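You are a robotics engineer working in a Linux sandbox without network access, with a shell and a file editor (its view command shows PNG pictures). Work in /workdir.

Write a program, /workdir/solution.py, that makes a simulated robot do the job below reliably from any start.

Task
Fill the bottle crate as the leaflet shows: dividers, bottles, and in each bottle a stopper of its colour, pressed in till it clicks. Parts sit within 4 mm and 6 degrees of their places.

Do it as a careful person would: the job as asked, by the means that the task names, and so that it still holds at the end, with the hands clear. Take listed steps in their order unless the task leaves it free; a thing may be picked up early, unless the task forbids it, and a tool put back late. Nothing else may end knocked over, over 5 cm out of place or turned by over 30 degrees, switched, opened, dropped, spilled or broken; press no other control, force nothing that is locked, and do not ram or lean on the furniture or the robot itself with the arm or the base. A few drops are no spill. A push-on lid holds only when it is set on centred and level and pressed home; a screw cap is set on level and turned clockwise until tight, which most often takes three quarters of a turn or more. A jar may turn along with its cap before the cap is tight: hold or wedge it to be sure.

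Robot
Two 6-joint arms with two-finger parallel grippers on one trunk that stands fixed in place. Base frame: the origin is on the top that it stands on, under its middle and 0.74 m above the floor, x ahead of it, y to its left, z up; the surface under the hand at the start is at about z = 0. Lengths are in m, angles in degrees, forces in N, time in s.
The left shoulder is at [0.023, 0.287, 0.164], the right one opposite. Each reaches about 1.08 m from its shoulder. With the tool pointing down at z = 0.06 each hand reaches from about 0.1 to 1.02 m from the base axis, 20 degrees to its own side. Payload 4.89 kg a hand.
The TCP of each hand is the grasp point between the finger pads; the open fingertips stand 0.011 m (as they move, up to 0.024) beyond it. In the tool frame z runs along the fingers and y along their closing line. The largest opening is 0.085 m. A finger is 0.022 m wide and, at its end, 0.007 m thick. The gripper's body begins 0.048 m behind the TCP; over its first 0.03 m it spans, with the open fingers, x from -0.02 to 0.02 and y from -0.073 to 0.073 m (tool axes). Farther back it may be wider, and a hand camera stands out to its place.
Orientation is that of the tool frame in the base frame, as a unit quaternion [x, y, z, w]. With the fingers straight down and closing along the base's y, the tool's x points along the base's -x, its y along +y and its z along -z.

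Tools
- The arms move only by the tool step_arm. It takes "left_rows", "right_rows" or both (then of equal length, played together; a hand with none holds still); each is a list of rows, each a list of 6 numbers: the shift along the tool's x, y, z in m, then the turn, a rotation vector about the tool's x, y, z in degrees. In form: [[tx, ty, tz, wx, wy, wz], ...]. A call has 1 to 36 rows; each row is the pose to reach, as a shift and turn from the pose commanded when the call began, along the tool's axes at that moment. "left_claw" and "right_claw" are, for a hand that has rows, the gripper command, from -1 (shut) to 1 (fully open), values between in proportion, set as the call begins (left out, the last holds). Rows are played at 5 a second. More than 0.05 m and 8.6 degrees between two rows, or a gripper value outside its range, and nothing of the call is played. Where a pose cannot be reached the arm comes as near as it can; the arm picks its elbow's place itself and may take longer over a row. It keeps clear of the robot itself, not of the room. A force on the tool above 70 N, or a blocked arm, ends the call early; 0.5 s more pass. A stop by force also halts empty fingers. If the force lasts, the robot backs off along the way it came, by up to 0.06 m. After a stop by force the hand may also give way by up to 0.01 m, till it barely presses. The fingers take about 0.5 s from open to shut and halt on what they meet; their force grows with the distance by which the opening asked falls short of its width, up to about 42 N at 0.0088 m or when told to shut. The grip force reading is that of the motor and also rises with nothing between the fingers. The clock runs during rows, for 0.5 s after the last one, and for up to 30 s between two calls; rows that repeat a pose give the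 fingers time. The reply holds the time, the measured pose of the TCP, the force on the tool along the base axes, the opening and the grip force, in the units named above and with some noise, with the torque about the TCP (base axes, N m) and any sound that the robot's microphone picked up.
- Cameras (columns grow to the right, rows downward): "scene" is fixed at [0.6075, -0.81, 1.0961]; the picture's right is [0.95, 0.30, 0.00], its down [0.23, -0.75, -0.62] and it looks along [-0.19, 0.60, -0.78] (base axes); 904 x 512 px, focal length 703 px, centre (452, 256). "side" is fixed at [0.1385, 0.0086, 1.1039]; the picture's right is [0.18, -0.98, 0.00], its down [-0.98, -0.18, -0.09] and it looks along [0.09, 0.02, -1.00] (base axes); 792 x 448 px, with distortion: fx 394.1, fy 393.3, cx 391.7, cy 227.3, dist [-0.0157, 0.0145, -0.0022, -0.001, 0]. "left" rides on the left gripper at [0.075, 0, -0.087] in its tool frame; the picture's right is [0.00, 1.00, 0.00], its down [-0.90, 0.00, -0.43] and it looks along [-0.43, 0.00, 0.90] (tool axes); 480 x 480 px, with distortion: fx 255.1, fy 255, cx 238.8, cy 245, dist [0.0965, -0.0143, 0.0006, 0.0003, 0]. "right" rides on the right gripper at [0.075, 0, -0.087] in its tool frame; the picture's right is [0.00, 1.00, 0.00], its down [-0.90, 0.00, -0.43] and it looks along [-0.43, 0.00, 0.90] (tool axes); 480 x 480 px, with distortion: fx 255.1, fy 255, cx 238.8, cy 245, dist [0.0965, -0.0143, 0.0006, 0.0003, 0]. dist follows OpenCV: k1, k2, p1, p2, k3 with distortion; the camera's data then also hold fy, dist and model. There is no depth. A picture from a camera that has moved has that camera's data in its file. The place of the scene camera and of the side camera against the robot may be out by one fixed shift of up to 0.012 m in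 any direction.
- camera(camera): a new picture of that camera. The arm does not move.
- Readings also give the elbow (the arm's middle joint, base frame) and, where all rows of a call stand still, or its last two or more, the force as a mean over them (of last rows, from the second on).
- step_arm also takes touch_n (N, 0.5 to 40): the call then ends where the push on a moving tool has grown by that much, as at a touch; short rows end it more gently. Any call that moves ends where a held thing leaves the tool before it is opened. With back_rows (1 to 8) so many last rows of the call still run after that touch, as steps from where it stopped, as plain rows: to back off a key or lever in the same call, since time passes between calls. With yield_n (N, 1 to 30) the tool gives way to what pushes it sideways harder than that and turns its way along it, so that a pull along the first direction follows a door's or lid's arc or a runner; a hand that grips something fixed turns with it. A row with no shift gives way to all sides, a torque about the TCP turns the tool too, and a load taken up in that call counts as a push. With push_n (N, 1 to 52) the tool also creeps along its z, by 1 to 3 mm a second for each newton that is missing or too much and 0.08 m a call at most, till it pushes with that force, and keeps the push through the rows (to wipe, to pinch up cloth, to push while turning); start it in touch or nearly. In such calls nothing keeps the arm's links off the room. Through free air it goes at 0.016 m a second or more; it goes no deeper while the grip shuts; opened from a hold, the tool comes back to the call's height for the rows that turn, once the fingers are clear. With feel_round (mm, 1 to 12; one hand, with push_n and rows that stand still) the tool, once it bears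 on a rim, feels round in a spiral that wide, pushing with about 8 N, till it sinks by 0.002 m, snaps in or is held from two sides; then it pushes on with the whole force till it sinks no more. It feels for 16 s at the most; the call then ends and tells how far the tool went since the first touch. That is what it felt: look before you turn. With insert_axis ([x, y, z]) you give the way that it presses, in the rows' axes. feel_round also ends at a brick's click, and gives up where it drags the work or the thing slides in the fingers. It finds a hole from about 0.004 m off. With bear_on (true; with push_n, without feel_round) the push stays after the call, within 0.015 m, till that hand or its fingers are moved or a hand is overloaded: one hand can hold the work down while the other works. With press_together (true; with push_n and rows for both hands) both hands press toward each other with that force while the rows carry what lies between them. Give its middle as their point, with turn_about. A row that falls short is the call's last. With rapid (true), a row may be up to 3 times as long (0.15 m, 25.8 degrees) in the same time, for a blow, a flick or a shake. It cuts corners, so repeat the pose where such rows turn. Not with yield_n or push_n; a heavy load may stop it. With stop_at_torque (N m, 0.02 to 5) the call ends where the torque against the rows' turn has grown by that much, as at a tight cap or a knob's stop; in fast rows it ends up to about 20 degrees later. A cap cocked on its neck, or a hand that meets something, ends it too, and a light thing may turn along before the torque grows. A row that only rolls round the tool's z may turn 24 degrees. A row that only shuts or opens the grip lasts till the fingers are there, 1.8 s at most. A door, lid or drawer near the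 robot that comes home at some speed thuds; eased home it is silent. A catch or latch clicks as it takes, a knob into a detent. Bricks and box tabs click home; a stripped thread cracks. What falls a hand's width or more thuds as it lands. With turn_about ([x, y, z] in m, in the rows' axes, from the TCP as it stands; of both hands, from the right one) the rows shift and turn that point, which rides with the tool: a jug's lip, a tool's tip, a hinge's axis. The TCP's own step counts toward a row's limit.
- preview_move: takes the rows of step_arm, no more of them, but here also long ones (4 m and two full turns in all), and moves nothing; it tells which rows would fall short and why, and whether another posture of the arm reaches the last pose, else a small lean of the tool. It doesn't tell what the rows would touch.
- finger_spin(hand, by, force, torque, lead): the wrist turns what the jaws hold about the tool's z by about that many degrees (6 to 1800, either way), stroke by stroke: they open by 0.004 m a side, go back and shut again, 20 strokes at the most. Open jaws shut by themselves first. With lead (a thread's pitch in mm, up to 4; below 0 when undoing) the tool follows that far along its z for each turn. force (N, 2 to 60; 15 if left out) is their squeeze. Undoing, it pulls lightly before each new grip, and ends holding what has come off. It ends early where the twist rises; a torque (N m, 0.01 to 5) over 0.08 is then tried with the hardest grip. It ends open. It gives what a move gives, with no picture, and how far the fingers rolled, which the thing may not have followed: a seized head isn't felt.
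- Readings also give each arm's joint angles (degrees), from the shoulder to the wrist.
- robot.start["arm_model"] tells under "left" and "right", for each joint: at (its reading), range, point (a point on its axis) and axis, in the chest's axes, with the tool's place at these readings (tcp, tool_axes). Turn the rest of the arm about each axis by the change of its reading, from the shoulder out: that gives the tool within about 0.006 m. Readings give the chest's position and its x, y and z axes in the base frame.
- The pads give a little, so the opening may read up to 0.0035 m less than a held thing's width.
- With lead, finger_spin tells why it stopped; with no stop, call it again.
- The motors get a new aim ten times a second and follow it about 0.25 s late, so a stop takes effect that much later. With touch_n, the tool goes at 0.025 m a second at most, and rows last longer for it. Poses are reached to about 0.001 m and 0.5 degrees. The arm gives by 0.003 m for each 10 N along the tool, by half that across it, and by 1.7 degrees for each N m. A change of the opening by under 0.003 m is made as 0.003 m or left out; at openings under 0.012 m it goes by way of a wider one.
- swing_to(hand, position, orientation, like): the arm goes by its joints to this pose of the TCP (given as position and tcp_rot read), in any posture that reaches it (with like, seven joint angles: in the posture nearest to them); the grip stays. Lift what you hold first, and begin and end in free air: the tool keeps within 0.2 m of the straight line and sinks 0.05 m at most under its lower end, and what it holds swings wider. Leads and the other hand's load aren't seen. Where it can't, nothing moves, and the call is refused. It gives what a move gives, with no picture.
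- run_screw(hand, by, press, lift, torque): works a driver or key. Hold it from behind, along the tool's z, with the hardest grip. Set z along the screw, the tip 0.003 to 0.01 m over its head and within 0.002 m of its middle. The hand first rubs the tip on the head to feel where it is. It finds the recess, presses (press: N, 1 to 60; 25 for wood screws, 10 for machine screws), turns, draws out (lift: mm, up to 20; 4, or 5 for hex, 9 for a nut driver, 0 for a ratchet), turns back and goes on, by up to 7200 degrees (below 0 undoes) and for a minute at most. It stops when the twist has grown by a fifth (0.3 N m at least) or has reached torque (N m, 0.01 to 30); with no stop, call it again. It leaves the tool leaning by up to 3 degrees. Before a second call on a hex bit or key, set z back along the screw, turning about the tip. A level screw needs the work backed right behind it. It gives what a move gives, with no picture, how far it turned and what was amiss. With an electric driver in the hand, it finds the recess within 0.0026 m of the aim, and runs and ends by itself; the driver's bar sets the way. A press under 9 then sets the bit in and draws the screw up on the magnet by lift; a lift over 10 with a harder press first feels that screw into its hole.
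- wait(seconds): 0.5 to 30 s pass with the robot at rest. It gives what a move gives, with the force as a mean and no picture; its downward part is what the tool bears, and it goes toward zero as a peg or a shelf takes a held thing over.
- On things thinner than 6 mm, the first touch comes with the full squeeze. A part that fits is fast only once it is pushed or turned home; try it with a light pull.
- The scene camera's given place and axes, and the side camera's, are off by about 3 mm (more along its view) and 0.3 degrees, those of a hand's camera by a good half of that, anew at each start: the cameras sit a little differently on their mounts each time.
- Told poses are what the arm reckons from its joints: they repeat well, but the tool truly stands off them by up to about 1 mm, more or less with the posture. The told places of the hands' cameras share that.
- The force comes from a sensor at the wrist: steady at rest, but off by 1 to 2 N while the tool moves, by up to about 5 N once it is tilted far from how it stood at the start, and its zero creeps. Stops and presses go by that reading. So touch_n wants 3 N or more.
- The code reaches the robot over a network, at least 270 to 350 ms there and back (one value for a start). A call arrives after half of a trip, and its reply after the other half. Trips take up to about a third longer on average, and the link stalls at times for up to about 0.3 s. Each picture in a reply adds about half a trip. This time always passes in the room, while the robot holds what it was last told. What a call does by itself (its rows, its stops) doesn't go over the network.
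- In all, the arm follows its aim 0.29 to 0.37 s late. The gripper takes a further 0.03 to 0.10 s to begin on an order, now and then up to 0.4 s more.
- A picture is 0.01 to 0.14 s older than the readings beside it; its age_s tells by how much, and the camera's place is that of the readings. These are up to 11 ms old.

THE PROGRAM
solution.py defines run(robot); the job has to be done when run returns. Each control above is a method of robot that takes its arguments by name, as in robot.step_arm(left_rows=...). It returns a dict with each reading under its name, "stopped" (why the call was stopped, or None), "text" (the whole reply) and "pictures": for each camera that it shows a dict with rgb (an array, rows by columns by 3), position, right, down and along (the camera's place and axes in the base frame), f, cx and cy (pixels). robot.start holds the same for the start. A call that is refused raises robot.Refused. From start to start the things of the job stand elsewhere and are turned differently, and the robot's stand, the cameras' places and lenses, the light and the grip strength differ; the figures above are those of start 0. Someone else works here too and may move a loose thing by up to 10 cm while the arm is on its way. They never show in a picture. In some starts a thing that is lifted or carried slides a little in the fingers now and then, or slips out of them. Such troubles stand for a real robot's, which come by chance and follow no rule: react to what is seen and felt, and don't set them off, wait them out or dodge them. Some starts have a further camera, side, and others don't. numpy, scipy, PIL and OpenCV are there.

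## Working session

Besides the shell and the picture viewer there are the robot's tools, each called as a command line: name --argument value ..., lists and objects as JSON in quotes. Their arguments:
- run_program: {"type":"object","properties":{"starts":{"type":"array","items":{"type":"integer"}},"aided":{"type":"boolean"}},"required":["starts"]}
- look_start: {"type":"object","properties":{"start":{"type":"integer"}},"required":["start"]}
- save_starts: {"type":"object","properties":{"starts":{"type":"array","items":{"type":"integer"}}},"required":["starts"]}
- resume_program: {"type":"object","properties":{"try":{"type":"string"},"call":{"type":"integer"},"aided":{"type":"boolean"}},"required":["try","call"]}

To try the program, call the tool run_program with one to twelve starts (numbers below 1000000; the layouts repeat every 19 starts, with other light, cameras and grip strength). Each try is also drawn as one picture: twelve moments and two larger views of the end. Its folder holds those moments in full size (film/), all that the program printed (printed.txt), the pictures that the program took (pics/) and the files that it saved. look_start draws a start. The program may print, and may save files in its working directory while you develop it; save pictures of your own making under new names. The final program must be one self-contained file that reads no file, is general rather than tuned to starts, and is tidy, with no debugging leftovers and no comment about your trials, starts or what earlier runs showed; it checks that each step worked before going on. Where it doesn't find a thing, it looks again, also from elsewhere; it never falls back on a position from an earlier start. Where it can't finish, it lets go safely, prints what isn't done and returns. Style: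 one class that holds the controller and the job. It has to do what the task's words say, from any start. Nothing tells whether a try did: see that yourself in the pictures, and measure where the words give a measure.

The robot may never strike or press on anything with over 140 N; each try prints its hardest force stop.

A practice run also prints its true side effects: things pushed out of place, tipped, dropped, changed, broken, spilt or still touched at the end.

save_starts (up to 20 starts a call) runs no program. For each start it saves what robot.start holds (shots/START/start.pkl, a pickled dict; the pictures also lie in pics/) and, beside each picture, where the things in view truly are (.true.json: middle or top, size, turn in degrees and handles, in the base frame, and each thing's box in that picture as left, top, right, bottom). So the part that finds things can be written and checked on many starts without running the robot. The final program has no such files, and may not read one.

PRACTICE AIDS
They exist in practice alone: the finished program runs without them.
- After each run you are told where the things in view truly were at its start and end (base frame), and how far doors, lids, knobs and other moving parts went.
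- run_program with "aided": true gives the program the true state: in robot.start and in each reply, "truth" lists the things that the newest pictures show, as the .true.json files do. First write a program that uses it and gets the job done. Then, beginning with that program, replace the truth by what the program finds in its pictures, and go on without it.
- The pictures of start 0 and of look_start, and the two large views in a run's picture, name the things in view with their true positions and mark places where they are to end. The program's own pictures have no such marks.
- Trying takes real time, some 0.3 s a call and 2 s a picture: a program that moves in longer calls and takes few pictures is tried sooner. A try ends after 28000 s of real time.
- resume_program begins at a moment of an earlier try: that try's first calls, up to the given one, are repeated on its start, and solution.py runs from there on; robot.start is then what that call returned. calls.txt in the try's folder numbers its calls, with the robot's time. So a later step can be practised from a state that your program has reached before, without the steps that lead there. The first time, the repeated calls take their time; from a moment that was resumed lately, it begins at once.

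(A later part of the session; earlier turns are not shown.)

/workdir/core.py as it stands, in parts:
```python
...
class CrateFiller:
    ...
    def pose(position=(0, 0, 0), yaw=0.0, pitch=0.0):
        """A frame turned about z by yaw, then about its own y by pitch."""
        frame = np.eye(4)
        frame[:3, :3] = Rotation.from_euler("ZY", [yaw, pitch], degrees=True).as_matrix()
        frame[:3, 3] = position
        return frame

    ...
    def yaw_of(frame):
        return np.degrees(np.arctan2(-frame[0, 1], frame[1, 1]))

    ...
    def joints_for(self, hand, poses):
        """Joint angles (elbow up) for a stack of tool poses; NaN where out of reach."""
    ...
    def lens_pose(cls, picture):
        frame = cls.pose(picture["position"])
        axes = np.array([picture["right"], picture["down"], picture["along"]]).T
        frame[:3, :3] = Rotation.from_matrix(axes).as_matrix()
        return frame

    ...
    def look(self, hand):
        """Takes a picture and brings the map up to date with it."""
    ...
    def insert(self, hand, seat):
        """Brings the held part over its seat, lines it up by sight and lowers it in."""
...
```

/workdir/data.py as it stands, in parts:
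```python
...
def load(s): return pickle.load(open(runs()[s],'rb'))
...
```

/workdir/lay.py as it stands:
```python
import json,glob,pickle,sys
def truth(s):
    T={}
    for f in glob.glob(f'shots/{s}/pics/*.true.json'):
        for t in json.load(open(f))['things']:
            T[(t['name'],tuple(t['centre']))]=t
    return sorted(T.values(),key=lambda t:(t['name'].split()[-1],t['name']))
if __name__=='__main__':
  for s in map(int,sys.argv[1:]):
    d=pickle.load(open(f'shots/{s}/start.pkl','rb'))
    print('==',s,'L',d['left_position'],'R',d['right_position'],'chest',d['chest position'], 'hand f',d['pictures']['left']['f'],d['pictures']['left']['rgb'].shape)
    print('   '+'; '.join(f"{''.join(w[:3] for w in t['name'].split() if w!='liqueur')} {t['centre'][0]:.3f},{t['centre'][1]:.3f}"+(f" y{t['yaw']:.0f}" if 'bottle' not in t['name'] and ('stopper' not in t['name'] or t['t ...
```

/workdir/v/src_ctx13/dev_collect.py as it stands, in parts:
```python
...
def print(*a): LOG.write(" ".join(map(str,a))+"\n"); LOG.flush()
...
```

run_program --starts '[100,101,102,103,104]' --aided false

```text
start 100: the program ran to its end; ended at 1379 s after 705 calls; force stops 0; side effects: none; picture: runs/047_start100/film.png
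truly, at the start (base frame, m): slotted divider middle [0.486, -0.009, 0.044], turned -11.0 degrees; slotted divider middle [0.476, -0.064, 0.044], turned -11.0 degrees; cream liqueur bottle middle [0.364, 0.39, 0.075], turned 64.0 degrees; cream liqueur bottle middle [0.354, 0.579, 0.075], turned 93.0 degrees; red liqueur bottle middle [0.505, 0.426, 0.075], turned 169.0 degrees; red liqueur bottle middle [0.207, 0.612, 0.075], turned 30.0 degrees; green liqueur bottle middle [0.327, 0.483, 0.075], turned 71.0 degrees; green liqueur bottle middle [0.446, 0.547, 0.075], turned 138.0 degrees; cream stopper middle [0.196, -0.125, 0.015], turned -36.0 degrees; cream stopper middle [0.144, 0.158, 0.015], turned 93.0 degrees; red stopper middle [0.483, -0.167, 0.015], turned -87.0 degrees; red stopper middle [0.236, 0.202, 0.015], turned -153.0 degrees; green stopper middle [0.484, 0.121, 0.015], turned 5.0 degrees; green stopper middle [0.35, 0.041, 0.015], turned 24.0 degrees; divider rack middle [0.481, -0.036, 0.013], turned -11.0 degrees; stopper block middle [0.314, -0.085, 0.01], turned -90.0 degrees
truly, at the end (base frame, m): slotted divider middle [0.486, -0.009, 0.044], turned -11.0 degrees; slotted divider middle [0.476, -0.064, 0.044], turned -11.0 degrees; cream liqueur bottle middle [0.364, 0.39, 0.075], turned 64.0 degrees; cream liqueur bottle middle [0.354, 0.579, 0.075], turned 93.0 degrees; red liqueur bottle middle [0.505, 0.426, 0.075], turned 169.0 degrees; green liqueur bottle middle [0.327, 0.483, 0.075], turned 71.0 degrees; green liqueur bottle middle [0.446, 0.547, 0.075], turned 138.0 degrees; cream stopper middle [0.196, -0.125, 0.015], turned -36.0 degrees; cream stopper middle [0.144, 0.158, 0.015], turned 93.0 degrees; red stopper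 middle [0.483, -0.167, 0.015], turned -87.0 degrees; red stopper middle [0.236, 0.202, 0.015], turned -153.0 degrees; green stopper middle [0.484, 0.121, 0.015], turned 5.0 degrees; green stopper middle [0.35, 0.041, 0.015], turned 24.0 degrees; bottle crate middle [0.36, 0.19, 0.035], turned -90.0 degrees; divider rack middle [0.481, -0.036, 0.013], turned -11.0 degrees; stopper block middle [0.314, -0.085, 0.01], turned -90.0 degrees
Trying again: no crate can be seen.
Trying again: no crate can be seen.
Trying again: no crate can be seen.
Trying again: no crate can be seen.
Trying again: no crate can be seen.
Trying again: no crate can be seen.
Trying again: no crate can be seen.
Trying again: no crate can be seen.
Trying again: no crate can be seen.
Trying again: no crate can be seen.
Trying again: no crate can be seen.
Trying again: no crate can be seen.
Trying again: no crate can be seen.
Not done: divider, divider, cream bottle, cream bottle, red bottle, red bottle, green bottle, green bottle, cream stopper, cream stopper, red stopper, red stopper, green stopper, green stopper.

start 101: the program ran to its end; ended at 835 s after 394 calls; force stops 0; side effects: none; picture: runs/047_start101/film.png
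truly, at the start (base frame, m): slotted divider middle [0.469, -0.242, 0.044], turned -1.0 degrees; slotted divider middle [0.468, -0.298, 0.044], turned -1.0 degrees; cream liqueur bottle middle [0.451, 0.023, 0.075], turned 23.0 degrees; cream liqueur bottle middle [0.364, 0.107, 0.075], turned 115.0 degrees; red liqueur bottle middle [0.257, 0.2, 0.075], turned -90.0 degrees; red liqueur bottle middle [0.425, 0.304, 0.075], turned 136.0 degrees; green liqueur bottle middle [0.218, 0.279, 0.075], turned 162.0 degrees; green liqueur bottle middle [0.155, -0.034, 0.075], turned 8.0 degrees; cream stopper middle [0.218, -0.504, 0.015], turned 51.0 degrees; cream stopper middle [0.46, -0.051, 0.015], turned -83.0 degrees; red stopper middle [0.399, -0.396, 0.015], turned -75.0 degrees; red stopper middle [0.111, -0.278, 0.015], turned 30.0 degrees; green stopper middle [0.084, -0.182, 0.015], turned -126.0 degrees; green stopper middle [0.364, -0.325, 0.015], turned -129.0 degrees; leaflet middle [0.608, 0.127, 0.133], turned -88.0 degrees; divider rack middle [0.468, -0.27, 0.013], turned -1.0 degrees
truly, at the end (base frame, m): slotted divider middle [0.308, -0.03, 0.04], turned 0.0 degrees; slotted divider middle [0.307, -0.092, 0.04], turned 0.0 degrees; cream liqueur bottle middle [0.339, 0.002, 0.083], turned 21.0 degrees; cream liqueur bottle middle [0.276, 0.001, 0.083], turned 100.0 degrees; red liqueur bottle middle [0.339, -0.061, 0.083], turned -75.0 degrees; red liqueur bottle middle [0.275, -0.061, 0.083], turned 88.0 degrees; green liqueur bottle middle [0.275, -0.122, 0.083], turned 76.0 degrees; green liqueur bottle middle [0.338, -0.123, 0.083], turned 12.0 degrees; cream stopper middle [0.276, 0.001, 0.159], turned 55.0 degrees; cream stopper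 middle [0.339, 0.002, 0.159], turned -97.0 degrees; red stopper middle [0.339, -0.061, 0.159], turned -88.0 degrees; red stopper middle [0.275, -0.061, 0.159], turned 121.0 degrees; green stopper middle [0.338, -0.123, 0.159], turned -102.0 degrees; green stopper middle [0.275, -0.122, 0.159], turned -84.0 degrees; bottle crate middle [0.307, -0.061, 0.035], turned -90.0 degrees
Trying again: the fingers did not close on the stopper.
Trying again: the stopper does not show where it should be.
Trying again: the stopper does not show where it should be.
The crate is filled.

start 102: the program ran to its end; ended at 709 s after 329 calls; force stops 0; side effects: none; picture: runs/047_start102/film.png
truly, at the start (base frame, m): slotted divider middle [0.487, -0.328, 0.044], turned -17.0 degrees; slotted divider middle [0.47, -0.382, 0.044], turned -17.0 degrees; cream liqueur bottle middle [0.378, 0.211, 0.075], turned -17.0 degrees; cream liqueur bottle middle [0.098, 0.083, 0.075], turned 113.0 degrees; red liqueur bottle middle [0.185, 0.053, 0.075], turned -30.0 degrees; red liqueur bottle middle [0.412, 0.052, 0.075], turned -105.0 degrees; green liqueur bottle middle [0.495, 0.024, 0.075], turned -174.0 degrees; green liqueur bottle middle [0.263, 0.26, 0.075], turned 98.0 degrees; cream stopper middle [0.459, -0.457, 0.015], turned -138.0 degrees; cream stopper middle [0.485, -0.201, 0.015], turned 116.0 degrees; red stopper middle [0.336, -0.25, 0.015], turned 125.0 degrees; red stopper middle [0.447, -0.257, 0.015], turned 34.0 degrees; green stopper middle [0.155, -0.138, 0.015], turned -14.0 degrees; green stopper middle [0.265, -0.256, 0.015], turned 58.0 degrees; leaflet middle [0.661, 0.035, 0.133], turned -94.0 degrees; divider rack middle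 [0.478, -0.355, 0.013], turned -17.0 degrees
truly, at the end (base frame, m): slotted divider middle [0.359, -0.14, 0.04], turned 0.0 degrees; slotted divider middle [0.359, -0.079, 0.04], turned 0.0 degrees; cream liqueur bottle middle [0.328, -0.048, 0.083], turned -32.0 degrees; cream liqueur bottle middle [0.389, -0.048, 0.083], turned 79.0 degrees; red liqueur bottle middle [0.327, -0.109, 0.083], turned -62.0 degrees; red liqueur bottle middle [0.391, -0.108, 0.083], turned -152.0 degrees; green liqueur bottle middle [0.391, -0.171, 0.083], turned 169.0 degrees; green liqueur bottle middle [0.329, -0.171, 0.083], turned 74.0 degrees; cream stopper middle [0.389, -0.048, 0.159], turned -99.0 degrees; cream stopper middle [0.328, -0.048, 0.159], turned -139.0 degrees; red stopper middle [0.327, -0.109, 0.159], turned 78.0 degrees; red stopper middle [0.391, -0.108, 0.159], turned 80.0 degrees; green stopper middle [0.391, -0.171, 0.159], turned 10.0 degrees; green stopper middle [0.329, -0.171, 0.159], turned 44.0 degrees; bottle crate middle [0.358, -0.11, 0.035], turned -90.0 degrees
The crate is filled.

start 103: the program ran to its end; ended at 1938 s after 972 calls; force stops 0; side effects: none; picture: runs/047_start103/film.png
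truly, at the start (base frame, m): slotted divider middle [0.498, -0.195, 0.044], turned -2.0 degrees; slotted divider middle [0.496, -0.251, 0.044], turned -2.0 degrees; cream liqueur bottle middle [0.225, 0.37, 0.075], turned -14.0 degrees; cream liqueur bottle middle [0.288, 0.224, 0.075], turned -92.0 degrees; red liqueur bottle middle [0.521, 0.171, 0.075], turned 83.0 degrees; red liqueur bottle middle [0.501, -0.101, 0.075], turned -32.0 degrees; green liqueur bottle middle [0.213, 0.149, 0.075], turned -115.0 degrees; green liqueur bottle middle [0.424, 0.494, 0.075], turned -165.0 degrees; cream stopper middle [0.226, -0.397, 0.015], turned 91.0 degrees; cream stopper middle [0.138, -0.233, 0.015], turned 110.0 degrees; red stopper middle [0.534, -0.32, 0.015], turned -111.0 degrees; red stopper middle [0.191, -0.091, 0.015], turned 67.0 degrees; green stopper middle [0.048, -0.192, 0.015], turned -46.0 degrees; green stopper middle [0.25, -0.143, 0.015], turned 24.0 degrees; leaflet middle [0.661, 0.143, 0.133], turned -90.0 degrees; divider rack middle [0.497, -0.223, 0.013], turned -2.0 degrees
truly, at the end (base frame, m): slotted divider middle [0.36, -0.041, 0.04], turned 0.0 degrees; slotted divider middle [0.36, 0.021, 0.04], turned 0.0 degrees; cream liqueur bottle middle [0.331, 0.052, 0.083], turned -32.0 degrees; cream liqueur bottle middle [0.392, 0.052, 0.083], turned -113.0 degrees; red liqueur bottle middle [0.33, -0.012, 0.083], turned 87.0 degrees; red liqueur bottle middle [0.391, -0.01, 0.083], turned -59.0 degrees; green liqueur bottle middle [0.392, -0.071, 0.083], turned -143.0 degrees; green liqueur bottle middle [0.328, -0.071, 0.083], turned 108.0 degrees; cream stopper middle [0.331, 0.052, 0.159], turned 110.0 degrees; cream stopper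 middle [0.392, 0.052, 0.159], turned 128.0 degrees; red stopper middle [0.513, -0.205, 0.041], turned -119.0 degrees; red stopper middle [0.391, -0.01, 0.159], turned 140.0 degrees; green stopper middle [0.048, -0.192, 0.015], turned -46.0 degrees; green stopper middle [0.25, -0.143, 0.015], turned 24.0 degrees
Trying again: the stopper slipped out of the fingers.
Trying again: no red stopper can be seen.
Trying again: no red stopper can be seen.
Trying again: no red stopper can be seen.
Trying again: no red stopper can be seen.
Trying again: no red stopper can be seen.
Trying again: no red stopper can be seen.
Trying again: no red stopper can be seen.
Trying again: no red stopper can be seen.
Trying again: no red stopper can be seen.
Trying again: no red stopper can be seen.
Trying again: no red stopper can be seen.
Trying again: no red stopper can be seen.
Not done: red stopper, green stopper, green stopper.

start 104: the program ran to its end; ended at 710 s after 325 calls; force stops 0; side effects: none; picture: runs/047_start104/film.png
truly, at the start (base frame, m): slotted divider middle [0.563, -0.183, 0.044], turned 29.0 degrees; slotted divider middle [0.59, -0.232, 0.044], turned 29.0 degrees; cream liqueur bottle middle [0.162, -0.15, 0.075], turned -94.0 degrees; cream liqueur bottle middle [0.459, 0.362, 0.075], turned -156.0 degrees; red liqueur bottle middle [0.434, 0.247, 0.075], turned -76.0 degrees; green liqueur bottle middle [0.424, 0.17, 0.075], turned -179.0 degrees; green liqueur bottle middle [0.191, -0.043, 0.075], turned 130.0 degrees; cream stopper middle [0.404, -0.161, 0.015], turned 113.0 degrees; cream stopper middle [0.282, -0.16, 0.015], turned -46.0 degrees; red stopper middle [0.489, -0.329, 0.015], turned -101.0 degrees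; red stopper middle [0.112, -0.309, 0.015], turned 157.0 degrees; green stopper middle [0.552, -0.106, 0.015], turned 106.0 degrees; green stopper middle [0.198, -0.218, 0.015], turned -14.0 degrees; leaflet middle [0.631, 0.19, 0.133], turned -86.0 degrees; divider rack middle [0.576, -0.207, 0.013], turned 29.0 degrees; stopper block middle [0.314, -0.285, 0.01], turned -90.0 degrees
truly, at the end (base frame, m): slotted divider middle [0.357, 0.02, 0.04], turned 0.0 degrees; slotted divider middle [0.357, -0.041, 0.04], turned 0.0 degrees; cream liqueur bottle middle [0.389, 0.05, 0.083], turned -96.0 degrees; cream liqueur bottle middle [0.327, 0.051, 0.083], turned 145.0 degrees; red liqueur bottle middle [0.324, -0.013, 0.083], turned -85.0 degrees; red liqueur bottle middle [0.387, -0.012, 0.083], turned -107.0 degrees; green liqueur bottle middle [0.326, -0.073, 0.083], turned 153.0 degrees; green liqueur bottle middle [0.387, -0.074, 0.083], turned 156.0 degrees; cream stopper middle [0.327, 0.051, 0.159], turned 74.0 degrees; cream stopper middle [0.389, 0.05, 0.159], turned -23.0 degrees; red stopper middle [0.387, -0.012, 0.159], turned -92.0 degrees; red stopper middle [0.324, -0.013, 0.159], turned 178.0 degrees; green stopper middle [0.387, -0.074, 0.159], turned 130.0 degrees; green stopper middle [0.326, -0.073, 0.159], turned 5.0 degrees; bottle crate middle [0.357, -0.01, 0.035], turned -90.0 degrees
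The crate is filled.
```

View /workdir/runs/047_start100/film.png

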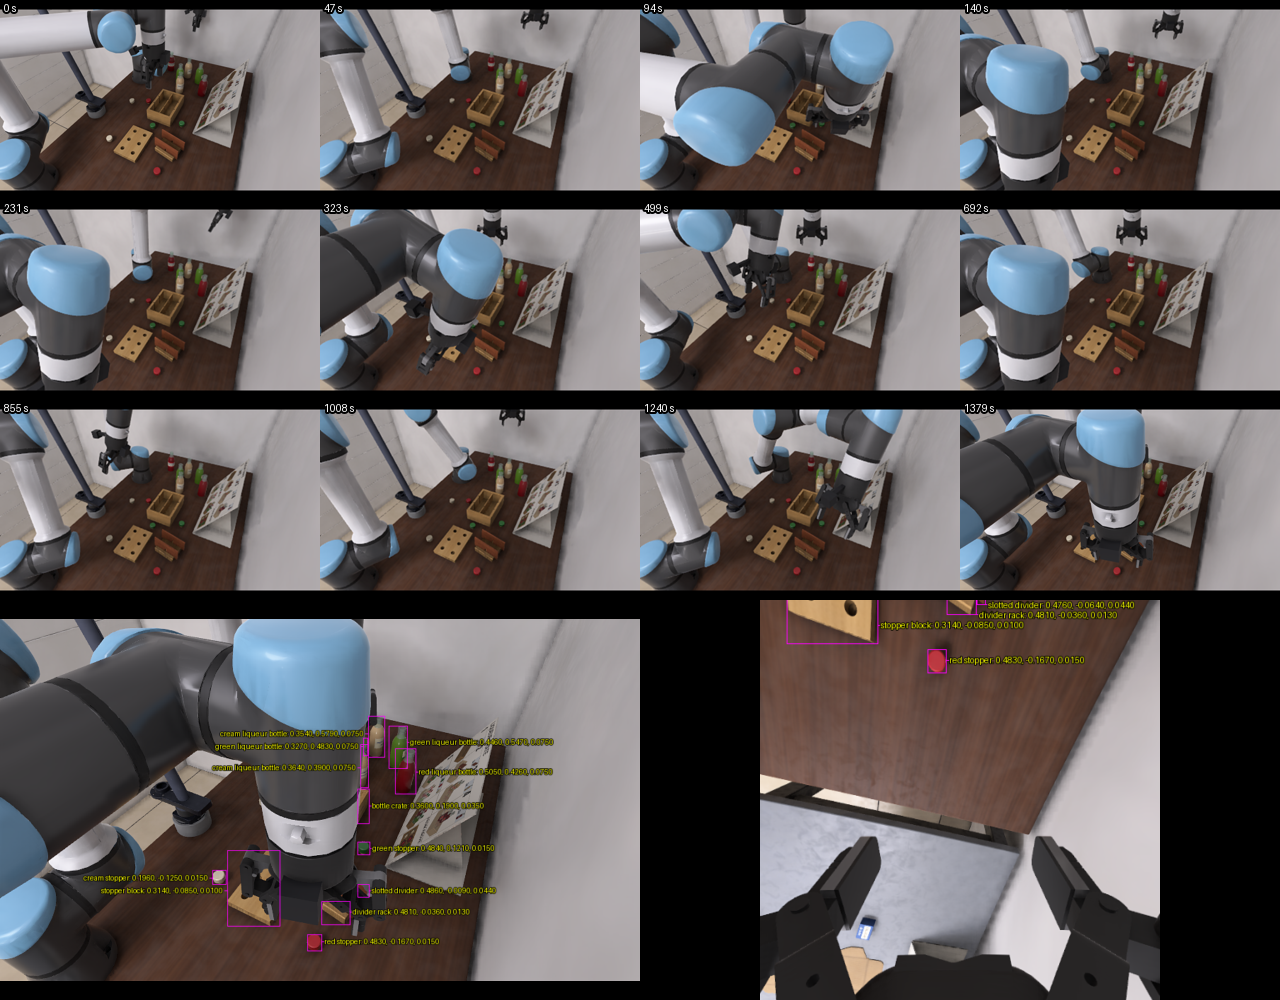

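```bash
cd /workdir && ls runs/047_start100/ && ls runs/047_start100/pics | head -30 && ls runs/047_start100/pics | wc -l && cat t_view.py && cat fake.py | head -80 && ls runs/047_start103/pics | wc -l
```

```text
calls.txt
film
film.png
pics
printed.txt
solution.py
000_left.json
000_left.png
000_right.json
000_right.png
000_scene.json
000_scene.png
000_side.json
000_side.png
003_left.json
003_left.png
007_right.json
007_right.png
011_right.json
011_right.png
015_right.json
015_right.png
019_right.json
019_right.png
023_left.json
023_left.png
027_right.json
027_right.png
031_right.json
031_right.png
035_right.json
035_right.png
038_left.json
038_left.png
042_right.json
042_right.png
464
import sys
from data import *
path=sys.argv[1]; d=job(path); c=filler(d); ims=[]
for i in map(int,sys.argv[2:]):
    sh=d['shots'][i]; restore(c,sh); v=mkview(c,sh); im=overlay(c,v); im[~v.free]=im[~v.free]//2+np.uint8([60,0,0]); ims.append(cv2.resize(im,None,fx=1.5,fy=1.5))
cv2.imwrite('/tmp/a.png',np.hstack(ims))
"""kinematic stand-in for planner tests: python3 fake.py starts...  (>=100: random layouts)"""
import sys,pickle,os,numpy as np,copy,time
from types import SimpleNamespace as NS
from scipy.spatial.transform import Rotation as R
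sys.path.insert(0,'/workdir')
import lay,data
class Refused(Exception): pass
SIZE=dict(crate=[.204,.142,.07],block=[.17,.118,.02],rack=[.1,.096,.026],leaflet=[.42,.193,.265],bottle=[.05,.05,.15],stopper=[.03,.03,.03],divider=[.127,.006,.064])
def layout(s):
    if os.path.exists(f'/workdir/layouts/{s}.pkl'): return pickle.load(open(f'/workdir/layouts/{s}.pkl','rb'))
    return data.alltruth(data.load(s)) if s in data.runs() else None
class Fake:
    fake=1; Refused=Refused
    def __init__(s,S,start,truth):
        s.start=start; s.k=S.Truth(NS(start=start)); s.state={k:v for k,v in start.items() if k not in('pictures','truth')}
        s.cmd={h:s.k.measured(h) for h in s.k.HANDS}; s.T=[]; s.held={}; s.t=0; s.mingap=1
        import inspect,textwrap,types
        ns=dict(np=np); exec(textwrap.dedent(inspect.getsource(S.CrateFiller.joints_for)).replace('< 68','< 74').replace('low + 3','low').replace('high - 3','high'),ns); s.k.loose_joints=types.MethodType(ns['joints_for'],s.k)
        for t in truth:
            kind,col,P=s.k.parse(t); x=s.k.add(kind,col,P); x.name=t['name']; x.size=t['size']
        s.k.walls=np.array([.80,s.k.known('crate')[0].pose[1,3]+.68])
    def step_arm(s,**k):
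        h='left' if 'left_rows' in k else 'right'; rows=np.array(k[h+'_rows']); c=s.k
        stop='touch_n' in k and s.state[h+'_gripper_width']<.003 and h not in s.held
        if stop: rows=rows[:-2]
        P=np.array([s.cmd[h]]+[c.displaced(s.cmd[h],r) for r in rows])
        for a,b in zip(P,P[1:]):
            o=c.offset(a,b)
            if np.linalg.norm(o[:3])>.05 or np.linalg.norm(o[3:])>8.6: raise Refused('row too long')
        q=c.loose_joints(h,P); text=''
        if np.isnan(q).any(): raise Exception('unreachable row')
        if np.abs(np.diff(q,axis=0)).max()>40: print('JUMP',h,np.round(q))
        s.cmd[h]=P[-1]; s.t+=len(rows)*.2+1
        st=s.state=dict(s.state); c.state=st
        if h+'_claw' in k:
            w=(k[h+'_claw']+1)/2*.085; s.held.pop(h,None)
            if w<.003:
                for x in c.things:
                    pt={'bottle':.145,'stopper':.022,'divider':.048}.get(x.kind)
                    if pt is None: continue
                    l=np.linalg.solve(P[-1],x.pose@[0,0,pt,1])
                    if abs(l[0])<(.06 if x.kind=='divider' else .012) and abs(l[1])<.008 and -.03<l[2]<.05 and st[h+'_gripper_width']>x.size[1]*.5+.012 and 'n' not in k and len(rows)==3:
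                        s.held[h]=(x,np.linalg.solve(P[-1],x.pose)); w=.006 if x.kind=='divider' else .03
            st[h+'_gripper_width']=w
        if h in s.held: s.held[h][0].pose=P[-1]@s.held[h][1]
        if len(rows)>3 and 'touch_n' not in k and 'push_n' not in k and np.linalg.norm(rows[-1][:3])>.1:
            g=c.clearance(h,q[1:],load=h in s.held and NS(thing=s.held[h][0],grip=s.held[h][1]) or None).min()
            if g<s.mingap: s.mingap=g
            if g<0:
                L=h in s.held and NS(thing=s.held[h][0],grip=s.held[h][1]) or None; W=c.walls; c.walls=np.array([9,9]); g2=c.clearance(h,q[1:],load=L).min(); g3=c.clearance(h,q[1:],load=L,other=None).min(); c.walls=W
                who=[x.name for x in c.things if c.clearance(h,q[1:],load=L,ignore=[x]).min()>g+1e-4]
                sys.modules[type(c).__module__].print('HIT',h,round(g,3),'nowalls',round(g2,3),'noother',round(g3,3),who,W,np.round(q[[0,-1]]).tolist())
        if k.get('push_n',0)>20: text='heard: snap'
        st.update({h+'_position':np.round(P[-1][:3,3],4).tolist(),h+'_tcp_rot':R.from_matrix(P[-1][:3,:3]).as_quat().tolist(),h+'_joint angles':np.insert(q[-1],2,0).tolist(),'stopped':'touch' if stop else None,'text':text,'t':round(s.t,1)})
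        return st
    def preview_move(s,**k): return dict(text='ok')
    def camera(s,camera):
        c=s.k; h=camera; v=c.view_from(h,c.joints(h),s.cmd[h]); T=[]; s.t+=.6
        for x in c.things:
            if x.kind in('bottle','stopper','divider') and not any(x is y[0] for y in s.held.values()) and x.pose[2,3]<.002 and c.tilt_of(x.pose)<10: x.pose[2,3]=0
            if x.kind in('bottle','stopper','divider') and not any(x is y[0] for y in s.held.values()): x.pose[2,3]-=min(0,np.concatenate(c.shapes_of([x]))[:,2].min())
            m=c.apply(x.pose,[0,0,x.size[2]/2]); pts=np.r_[[m],c.shapes_of([x])[0] if x.kind in('leaflet','crate') else [m]]
            if c.sample(v.free,c.project(v,pts)[None]).max()>.5:
                tilt=int(round(c.tilt_of(x.pose))); T.append(dict(name=x.name,centre=m.tolist(),size=x.size,yaw=float(c.yaw_of(x.pose)),tilt=tilt,dir=np.degrees(np.arctan2(x.pose[1,2],x.pose[0,2]))))
        return dict(pictures={h:dict(position=v.lens[:3,3],right=v.lens[:3,0],down=v.lens[:3,1],along=v.lens[:3,2],rgb=None)},truth=T)
def complete_truth(s):
    T=layout(s) or lay.truth(s); names=[t['name'] for t in T]
    if 'bottle crate' not in names:
        cy={6:-.06,10:-.06,11:-.01,12:-.01,15:-.06,16:-.01}[s]; T.append(dict(name='bottle crate',centre=[.31 if s==6 else .36,cy,.035],size=SIZE['crate'],yaw=-90,tilt=0))
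    return T
if __name__=='__main__':
    import solution_fk as S
    for s in map(int,sys.argv[1:]):
        start=pickle.load(open(f'/workdir/shots/{s%19}/start.pkl','rb')); t0=time.process_time()
        S.LOG=open(f'/workdir/v/fake{s}.txt','w'); f=Fake(S,start,complete_truth(s)); c=S.run(f); L=open(f'/workdir/v/fake{s}.txt').read().split('\n')
        first=[i for i,l in enumerate(L) if l.startswith('STEP')]
        print(s,'t',c.state['t'],'cpu %.0f'%(time.process_time()-t0),'survey pics',sum('picture' in l for l in L[:first[0] if first else None]),'mingap %.3f'%f.mingap,'put_down',sum('put_down' in l for l in L),sorted({l for l in L if l.startswith(('Trying','Not done','CRASH'))}),flush=True)
508
```

```bash
cd /workdir && head -12 runs/047_start100/calls.txt | cut -c1-250; cat data.py; cat src/dev_common.py src/dev_real_only.py; python3 - <<'E'
import cv2,glob,numpy as np
f=[x for x in sorted(glob.glob('runs/047_start100/pics/*.png')) if '000_' not in x][:12]
im=[cv2.resize(cv2.imread(x),(360,360)) for x in f]
for i,x in zip(im,f): cv2.putText(i,x.split('/')[-1],(5,15),0,.5,(0,255,255))
cv2.imwrite('/tmp/a.png',np.vstack([np.hstack(im[i:i+4]) for i in (0,4,8)]))
E
```

```text
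1 0.3 s preview_move
2 3.7 s step_arm
3 4.1 s camera
4 5.7 s preview_move
5 8.2 s step_arm
6 8.7 s camera
7 10.4 s preview_move
8 13.0 s step_arm
9 13.5 s camera
10 15.7 s preview_move
11 21.0 s step_arm
12 21.5 s camera
import pickle,glob,re,numpy as np,cv2
def runs():
    out={}
    for f in sorted(glob.glob('runs/00[57]_start*/shots.pkl')):
        out[int(re.search(r'start(\d+)',f).group(1))]=f
    return dict(sorted(out.items()))
def load(s): return pickle.load(open(runs()[s],'rb'))
def alltruth(d):
    T={}
    for r in [d['start']]+d['shots']:
        for t in r['truth']:
            if not any(u['name']==t['name'] and np.linalg.norm(np.subtract(u['centre'],t['centre']))<.01 for u in T.values()): T[len(T)]=t
    return list(T.values())
def bgr(p): return np.ascontiguousarray(p['rgb'][...,::-1])
from types import SimpleNamespace
def filler(d,cls=None):
    import core
    c=(cls or core.CrateFiller)(SimpleNamespace(start=d['start']))
    for h in c.HANDS:
        v=c.view_from(h,c.joints(h),c.measured(h)); v.rgb=d['start']['pictures'][h]['rgb']; c.calibrate(v)
    return c
def mkview(c,sh):
    c.state=sh['state']; h=sh['hand']; p=sh['pic']
    v=c.view_from(h,c.joints(h),c.lens_pose(p)@np.linalg.inv(c.told_mount[h])); v.rgb=p['rgb']; return v
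PAL={'table':(50,50,70),'divider':(0,110,255),'wood':(255,120,0),'paper':(150,150,150),'red':(0,0,255),'green':(0,220,0),'cream':(255,255,255)}
def classimg(v):
    im=np.zeros(v.rgb.shape,np.float32)
    for k,col in PAL.items():
        m=v.maps[k][...,None]; im=im*(1-m)+m*np.array(col)
    im[~v.free]*=0.3
    return np.uint8(im)
def compare(c,T):
    """matches things with truth: returns list of (name, err mm, tilt pair), missing, ghosts"""
    out=[];miss=[];used=[]
    for t in T:
        w=t['name'].split(); kind=w[-1]; col=w[0] if kind in('bottle','stopper') else None
        C=[x for x in c.known(kind,col) if x not in used]
        d=[np.array(t['centre'])-c.apply(x.pose,[0,0,t['size'][2]/2]) for x in C]
        n=[np.linalg.norm(v) for v in d]
        if C and min(n)<(0.08 if kind=='leaflet' else 0.03):
            i=int(np.argmin(n)); x=C[i]; used.append(x)
            out.append((kind,col,np.round(-d[i]*1e3,1),round(float((c.yaw_of(x.pose)-t['yaw']+90)%180-90),1),int(round(c.tilt_of(x.pose))),t['tilt'],x))
        else: miss.append((t['name'],t['centre'][:2]))
    return out,miss,[(x.kind,x.colour,np.round(x.pose[:2,3],2).tolist(),int(c.tilt_of(x.pose))) for x in c.things if x not in used]
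def overlay(c,v,things=None):
    im=np.ascontiguousarray(np.uint8(255*(v.rgb[...,::-1]/255)**0.8))
    for x in things or c.things:
        for sh in c.shapes_of([x]):
            if np.max((sh-v.lens[:3,3])@v.lens[:3,2])>0:
                cv2.polylines(im,[cv2.convexHull(np.int32(np.clip(c.project(v,sh),-3000,3000)*16))],True,(255,255,0) if x.kind!='stopper' else (255,0,255),1,cv2.LINE_AA,4)
    return im
def job(path):
    """full-job recording with pictures attached"""
    d=pickle.load(open(path+'/shots.pkl','rb')); files=[f for f in sorted(glob.glob(path+'/pics/*.png')) if not f.split('/')[-1].startswith('000')]
    for sh,f in zip(d['shots'],files): sh['pic']['rgb']=cv2.imread(f)[...,::-1].copy(); sh['file']=f
    return d
def restore(c,sh):
    """puts the recorded map into a filler; returns the view"""
    c.things=[]
    for kind,col,P,serial in sh['things']: x=c.new_thing(kind,col); x.pose=P.copy(); x.serial=serial; c.things.append(x)
    c.held=dict.fromkeys(c.HANDS); h=sh['hand']
    v=mkview(c,sh)
    if sh['held']:
        x=[t for t in c.things if t.serial==sh['held'][0]][0]; c.held[h]=SimpleNamespace(thing=x,grip=sh['held'][1].copy(),width=c.opening(h)); x.pose=v.tool@c.held[h].grip
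    for x in c.things:
        x.packed=x.kind in('divider','bottle','stopper') and x not in c.loads() and any(np.all(np.abs(np.linalg.solve(k.pose,x.pose)[:2,3])<c.CRATE[:2]/2) for k in c.known('crate'))
    for k in c.known('crate'): c.crate_frame=k.pose
    c.classify(v); c.chart(v); return v
def zoom(im,centre,w,s):
    x,y=np.clip(np.int32(centre)-w//2,0,np.array(im.shape[1::-1])-w); return cv2.resize(im[y:y+w,x:x+w],None,fx=s,fy=s,interpolation=cv2.INTER_CUBIC),np.array([x,y])

import pickle, time, traceback, builtins
LOG=open("log.txt","w")
def print(*a): LOG.write(" ".join(map(str,a))+"\n"); LOG.flush()
def r3(v,n=3): return np.round(np.array(v,float),n).tolist()
class Spy:
    """logs calls, keeps pictures"""
    def __init__(s,robot):
        s.r=robot; s.start=robot.start; s.Refused=robot.Refused; s.shots=[]; s.truth=robot.start.get('truth'); s.c=None; s.n=0; s.state=robot.start
    def step_arm(s,**k):
        r=s.r.step_arm(**k); s.n+=1; s.state=r
        h='left' if 'left_rows' in k else 'right'
        extra=[l for l in r['text'].split('\n') if not re.match(r'(t:|left|right|chest|truth)',l)]
        o={a:b for a,b in k.items() if 'rows' not in a}
        tgt=s.c.displaced(s.c.aim[h],np.array(k[h+'_rows'][-1])); m=s.c.pose(r[h+'_position']); m[:3,:3]=Rotation.from_quat(r[h+'_tcp_rot']).as_matrix()
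        print(f"    #{s.n} t{r['t']} {h[0]} n{len(k[h+'_rows'])}",{a:round(b,2) for a,b in o.items()},r[h+'_position'],'e',r3(s.c.offset(tgt,m)*[1e3,1e3,1e3,1,1,1],1),'F',r[h+'_wrist_force'],'T',r[h+'_torque'],'w',r[h+'_gripper_width'],' | '.join(extra).replace(' hand): the force on the tool changed by as much as was asked; the commanded pose now lies on the row',') TOUCH')[:150])
        return r
    def camera(s,camera):
        r=s.r.camera(camera=camera); s.n+=1; s.truth=r.get('truth'); c=s.c
        p=dict(r['pictures'][camera]); 
        p['rgb']=None
        L=c.held[camera]
        s.shots.append(dict(n=s.n,hand=camera,pic=p,truth=s.truth,tag=getattr(c,'tag',''),caller=[f.name for f in traceback.extract_stack()[-4:-1]],
            state={k:v for k,v in c.state.items() if k not in('pictures','truth','arm_model','text')},
            things=[(t.kind,t.colour,t.pose.copy(),t.serial) for t in c.things],flags={t.serial:(t.askew,t.measured,t.packed) for t in c.things},fallen=set(c.fallen),held=L and (L.thing.serial,L.grip.copy()),mount=c.mount[camera].copy()))
        print(f"    #{s.n} picture {len(s.shots)-1} {camera}")
        return r
    def preview_move(s,**k):
        r=s.r.preview_move(**k); s.n+=1
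        if 'short' in r['text']: print('    PREVIEW',r['text'][:20],r['text'][r['text'].find('('):][:150])
        return r
    def __getattr__(s,k): return getattr(s.r,k)
def add(s,kind,colour,P):
    x=s.new_thing(kind,colour); x.pose=P; s.things.append(x); return x
class Logged:
    add=add
    def complete(s,seat):
        s.tag=f"{seat.kind} {seat.colour} {r3(seat.pose[:2,3])}"; print("STEP",s.tag,"cpu %.0f"%time.process_time()); ok=super().complete(seat); print("RESULT",s.tag,ok); return ok
    def pick(s,o,spots): print('  pick',o.hand,o.part.kind,r3(o.part.pose[:2,3]),'lean %.0f cost %.2f'%(180-s.tilt_of(o.track[-1]),o.cost)); return super().pick(o,spots)
    def insert(s,*a): print('  insert'); return super().insert(*a)
    def put_down(s,*a): print('  put_down'); return super().put_down(*a)
    def advance(s,seat):
        try: return super().advance(seat)
        except (RuntimeError,s.robot.Refused): raise
        except Exception: print('CRASH',traceback.format_exc()); raise
    def drag(s,p,o): print('  drag',p.kind,r3(s.middle_of(p)),'by',r3(s.apply(o.move,s.middle_of(p))-s.middle_of(p)),'turn %.0f'%s.yaw_of(o.move),'pinch'*o.pinch,'cost %.2f'%o.cost); return super().drag(p,o)
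    def press_home(s,*a): print('  press'); return super().press_home(*a)
def drive(robot,cls):
    spy=Spy(robot); c=cls(spy); spy.c=c
    try: c.run(); print('END t',c.state['t'],'cpu %.0f'%time.process_time())
    except Exception: print('CRASH',traceback.format_exc())
    if getattr(robot,'fake',0)!=1: pickle.dump(dict(shots=spy.shots,start=dict(robot.start)),open('shots.pkl','wb'))
    return c
class Real(Logged,CrateFiller):
    def true_of(s,thing,far=0.04):
        T=s.robot.truth or []
        C=[t for t in T if t['name'].split()[-1]==thing.kind and thing.colour in(None,t['name'].split()[0])]
        d=[s.apply(thing.pose,[0,0,t['size'][2]/2])-t['centre'] for t in C]
        if not d: return None,None
        i=int(np.argmin([np.linalg.norm(v) for v in d]))
        return (C[i],d[i]) if np.linalg.norm(d[i])<far*(2 if thing.kind=='leaflet' else 1) else (None,None)
    def err(s,thing):
        t,d=s.true_of(thing)
        if t is None: return 'notruth'
        e=f"err {r3(d*1e3,1)} tilt {s.tilt_of(thing.pose):.1f}/{t['tilt']}"
        if thing.kind in('crate','divider'): e+=f" dyaw {(s.yaw_of(thing.pose)-t['yaw']+90)%180-90:.1f}"
        return e
    def study(s,view):
        before=list(s.things); super().study(view)
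        nm=lambda x:f"{x.colour or ''} {x.kind}#{x.serial} {r3(x.pose[:2,3])}"
        for x in before:
            if x not in s.things: print('      gone',nm(x),s.err(x))
        for x in s.things:
            if x not in before: print('      new',nm(x),'askew'*x.askew,s.err(x),'GHOST' if s.robot.truth and s.true_of(x)[0] is None else '')
            elif x.askew: print('      askew',nm(x),len(x.clues),s.err(x))
    def fit(s,view,*a):
        r=super().fit(view,*a); view.shares=getattr(view,'shares',[])+[round(float(r),2)]; return r
    def measure(s,thing,view):
        b=thing.pose.copy(); view.shares=[]; ok=super().measure(thing,view)
        print(f"  measure {thing.kind}#{thing.serial} {ok} share {max(view.shares,default=-1):.2f} moved {r3((thing.pose-b)[:3,3]*1e3,1)}",s.err(thing)); return ok
    def measure_load(s,hand,view):
        L=s.held[hand]; b=L.grip.copy(); view.shares=[]; r=super().measure_load(hand,view)
        print(f"  measure_load {L.thing.kind} {view.shares} change {r3(s.offset(b,L.grip)*[1e3,1e3,1e3,1,1,1],1)}",s.err(L.thing)); return r
    def calibrate(s,view):
        super().calibrate(view); print('  calibrate',view.hand,'%.2f'%s.mount_trust[view.hand],r3(s.offset(s.told_mount[view.hand],s.mount[view.hand])*[1e3,1e3,1e3,1,1,1],1))
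CLS=Real
def run(robot): return drive(robot,CLS)
```

View /tmp/a.png

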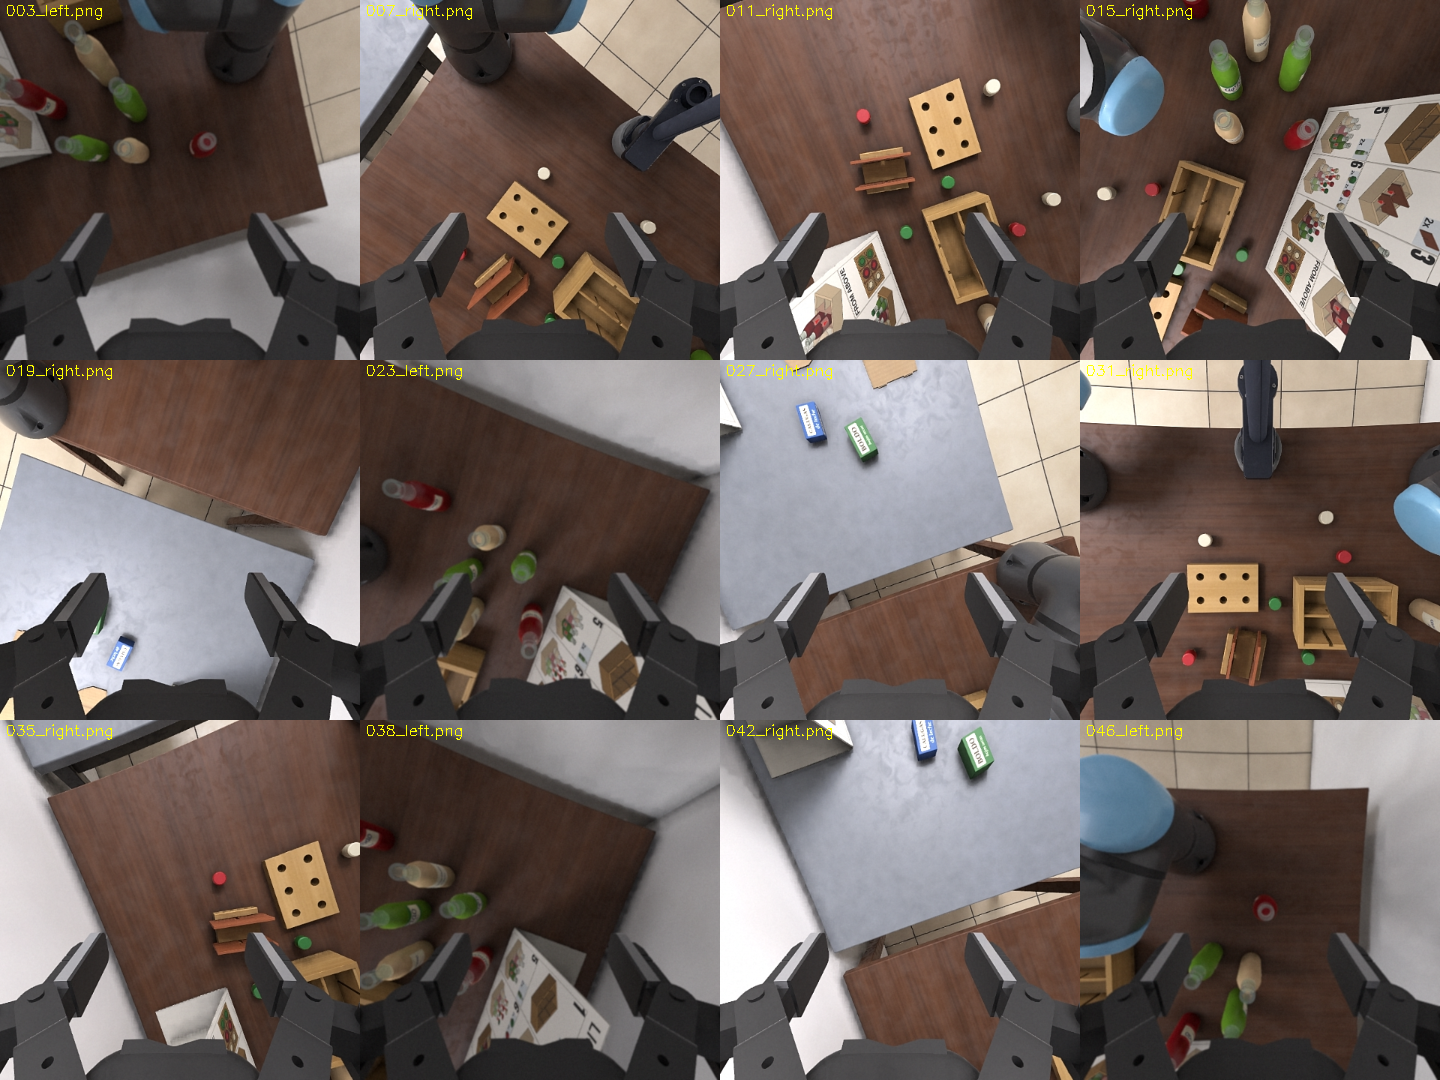

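save_starts --starts '[100,103]'

```text
shots/100: start.pkl, pics/000_scene.true.json, pics/000_right.true.json, pics/000_left.true.json, pics/000_side.true.json
shots/103: start.pkl, pics/000_scene.true.json, pics/000_right.true.json, pics/000_left.true.json, pics/000_side.true.json
```

```bash
cd /workdir && cat runs/047_start100/pics/011_right.json; cat > replay.py <<'E'
"""replays the pictures of an unaided run through the map: python3 replay.py RUNDIR count"""
import sys,glob,json,pickle,re,numpy as np,cv2
from types import SimpleNamespace as NS
from scipy.spatial.transform import Rotation as R
import core,data
def pics(path):
    out=[]
    for f in sorted(glob.glob(path+'/pics/*.png')):
        if f.split('/')[-1].startswith('000'): continue
        p=json.load(open(f[:-3]+'json')); p['file']=f; p['hand']=f[:-4].split('_')[-1]; out.append(p)
    return out
def make(path,cls=core.CrateFiller):
    s=re.search(r'start(\d+)',path).group(1); start=pickle.load(open(f'shots/{s}/start.pkl','rb'))
    rob=NS(start=start); c=cls(rob); c.state={k:v for k,v in start.items()}; return c
def show(c,p,opening=0.0852):
    h=p['hand']; p['rgb']=cv2.imread(p['file'])[...,::-1].copy()
    tool=c.lens_pose(p)@np.linalg.inv(c.told_mount[h]); q=c.joints_for(h,tool)[0]
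    if not np.isnan(q[0]): c.state[h+'_joint angles']=np.insert(q,2,0).tolist()
    c.state[h+'_gripper_width']=opening
    c.robot.camera=lambda camera:dict(pictures={h:p}); return c.look(h)
if __name__=='__main__':
    c=make(sys.argv[1]); nm=lambda x:f"{x.colour or ''} {x.kind}#{x.serial} {np.round(x.pose[:2,3],3).tolist()} y{c.yaw_of(x.pose):.0f} q{x.quality:.2f}"
    for p in pics(sys.argv[1])[:int(sys.argv[2])]:
        b=list(c.things); v=show(c,p); print(p['file'].split('/')[-1],np.round(c.table_edges,2).tolist(),np.round(c.table_tones[p['hand']][-1:],2).tolist())
        for x in b:
            if x not in c.things: print('   gone',nm(x))
        for x in c.things:
            if x not in b: print('   new',nm(x))
E
```

```text
{"position": [0.4464, -0.0389, 0.4786], "right": [-0.9392, 0.3433, 0.0023], "down": [0.342, 0.9349, 0.0954], "along": [0.0306, 0.0903, -0.9955], "f": 255.1, "cx": 238.8, "cy": 245.0, "fy": 255.0, "dist": [0.0965, -0.0143, 0.0006, 0.0003, 0], "model": "radial", "age_s": 0.043}
```

```bash
cd /workdir && export OMP_NUM_THREADS=1 && python3 replay.py runs/047_start100 14
```

```text
003_left.png [[-0.03, 0.29], [0.71, 0.85]] [[-0.15000000596046448, 0.25]]
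   new red bottle#0 [0.504, 0.422] y152 q0.86
   new red bottle#1 [0.207, 0.611] y169 q1.94
   new green bottle#3 [0.33, 0.476] y-51 q1.30
   new green bottle#4 [0.447, 0.543] y-170 q1.83
   new cream bottle#15 [0.355, 0.577] y134 q2.01
   new cream stopper#32 [0.561, 0.322] y-90 q0.62
007_right.png [[-0.03, -0.47], [0.71, 0.85]] [[-0.15000000596046448, 0.23999999463558197]]
   new  divider#41 [0.486, -0.008] y-11 q0.82
   new  divider#42 [0.477, -0.063] y169 q0.65
   new  block#45 [0.312, -0.085] y90 q1.97
   new  block#49 [0.37, 0.145] y3 q1.05
   new  rack#54 [0.477, -0.038] y85 q0.44
   new cream stopper#64 [0.195, -0.126] y4 q2.07
   new green stopper#68 [0.349, 0.041] y162 q1.86
011_right.png [[-0.03, -0.47], [0.79, 0.85]] [[-0.15000000596046448, 0.23000000417232513]]
   new  rack#82 [0.383, 0.273] y-89 q0.70
   new cream stopper#106 [0.141, 0.156] y-136 q1.52
   new red stopper#110 [0.483, -0.17] y121 q2.10
   new red stopper#111 [0.233, 0.2] y115 q1.78
   new green stopper#113 [0.483, 0.121] y80 q2.07
015_right.png [[-0.03, -0.47], [0.79, 0.85]] [[-0.14000000059604645, 0.23999999463558197]]
   gone  block#49 [0.353, 0.145] y2 q1.05
   gone  rack#82 [0.382, 0.246] y-89 q0.70
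   gone cream stopper#32 [0.561, 0.322] y-90 q0.62
   new  block#137 [0.328, 0.228] y-89 q0.25
   new  leaflet#156 [0.639, 0.306] y-86 q0.06
   new cream bottle#158 [0.363, 0.389] y-22 q2.34
019_right.png [[-0.03, -0.49], [0.79, 0.85]] [[-0.14000000059604645, 0.27000001072883606]]
023_left.png [[-0.03, -0.49], [0.79, 0.87]] [[-0.14000000059604645, 0.25]]
027_right.png [[-0.03, -0.51], [0.79, 0.87]] [[-0.14000000059604645, 0.27000001072883606]]
031_right.png [[-0.03, -0.51], [0.79, 0.87]] [[-0.14000000059604645, 0.23999999463558197]]
   new  block#280 [0.373, 0.146] y-180 q0.79
035_right.png [[-0.03, -0.49], [0.79, 0.87]] [[-0.15000000596046448, 0.23000000417232513]]
038_left.png [[-0.03, -0.49], [0.79, 0.87]] [[-0.15000000596046448, 0.25]]
042_right.png [[-0.03, -0.51], [0.79, 0.87]] [[-0.14000000059604645, 0.27000001072883606]]
046_left.png [[-0.03, -0.51], [0.79, 0.87]] [[-0.14000000059604645, 0.25]]
050_left.png [[-0.03, -0.51], [0.79, 0.87]] [[-0.15000000596046448, 0.25]]
   new  rack#433 [0.395, 0.258] y179 q0.46
054_right.png [[-0.03, -0.51], [0.79, 0.87]] [[-0.14000000059604645, 0.27000001072883606]]
```

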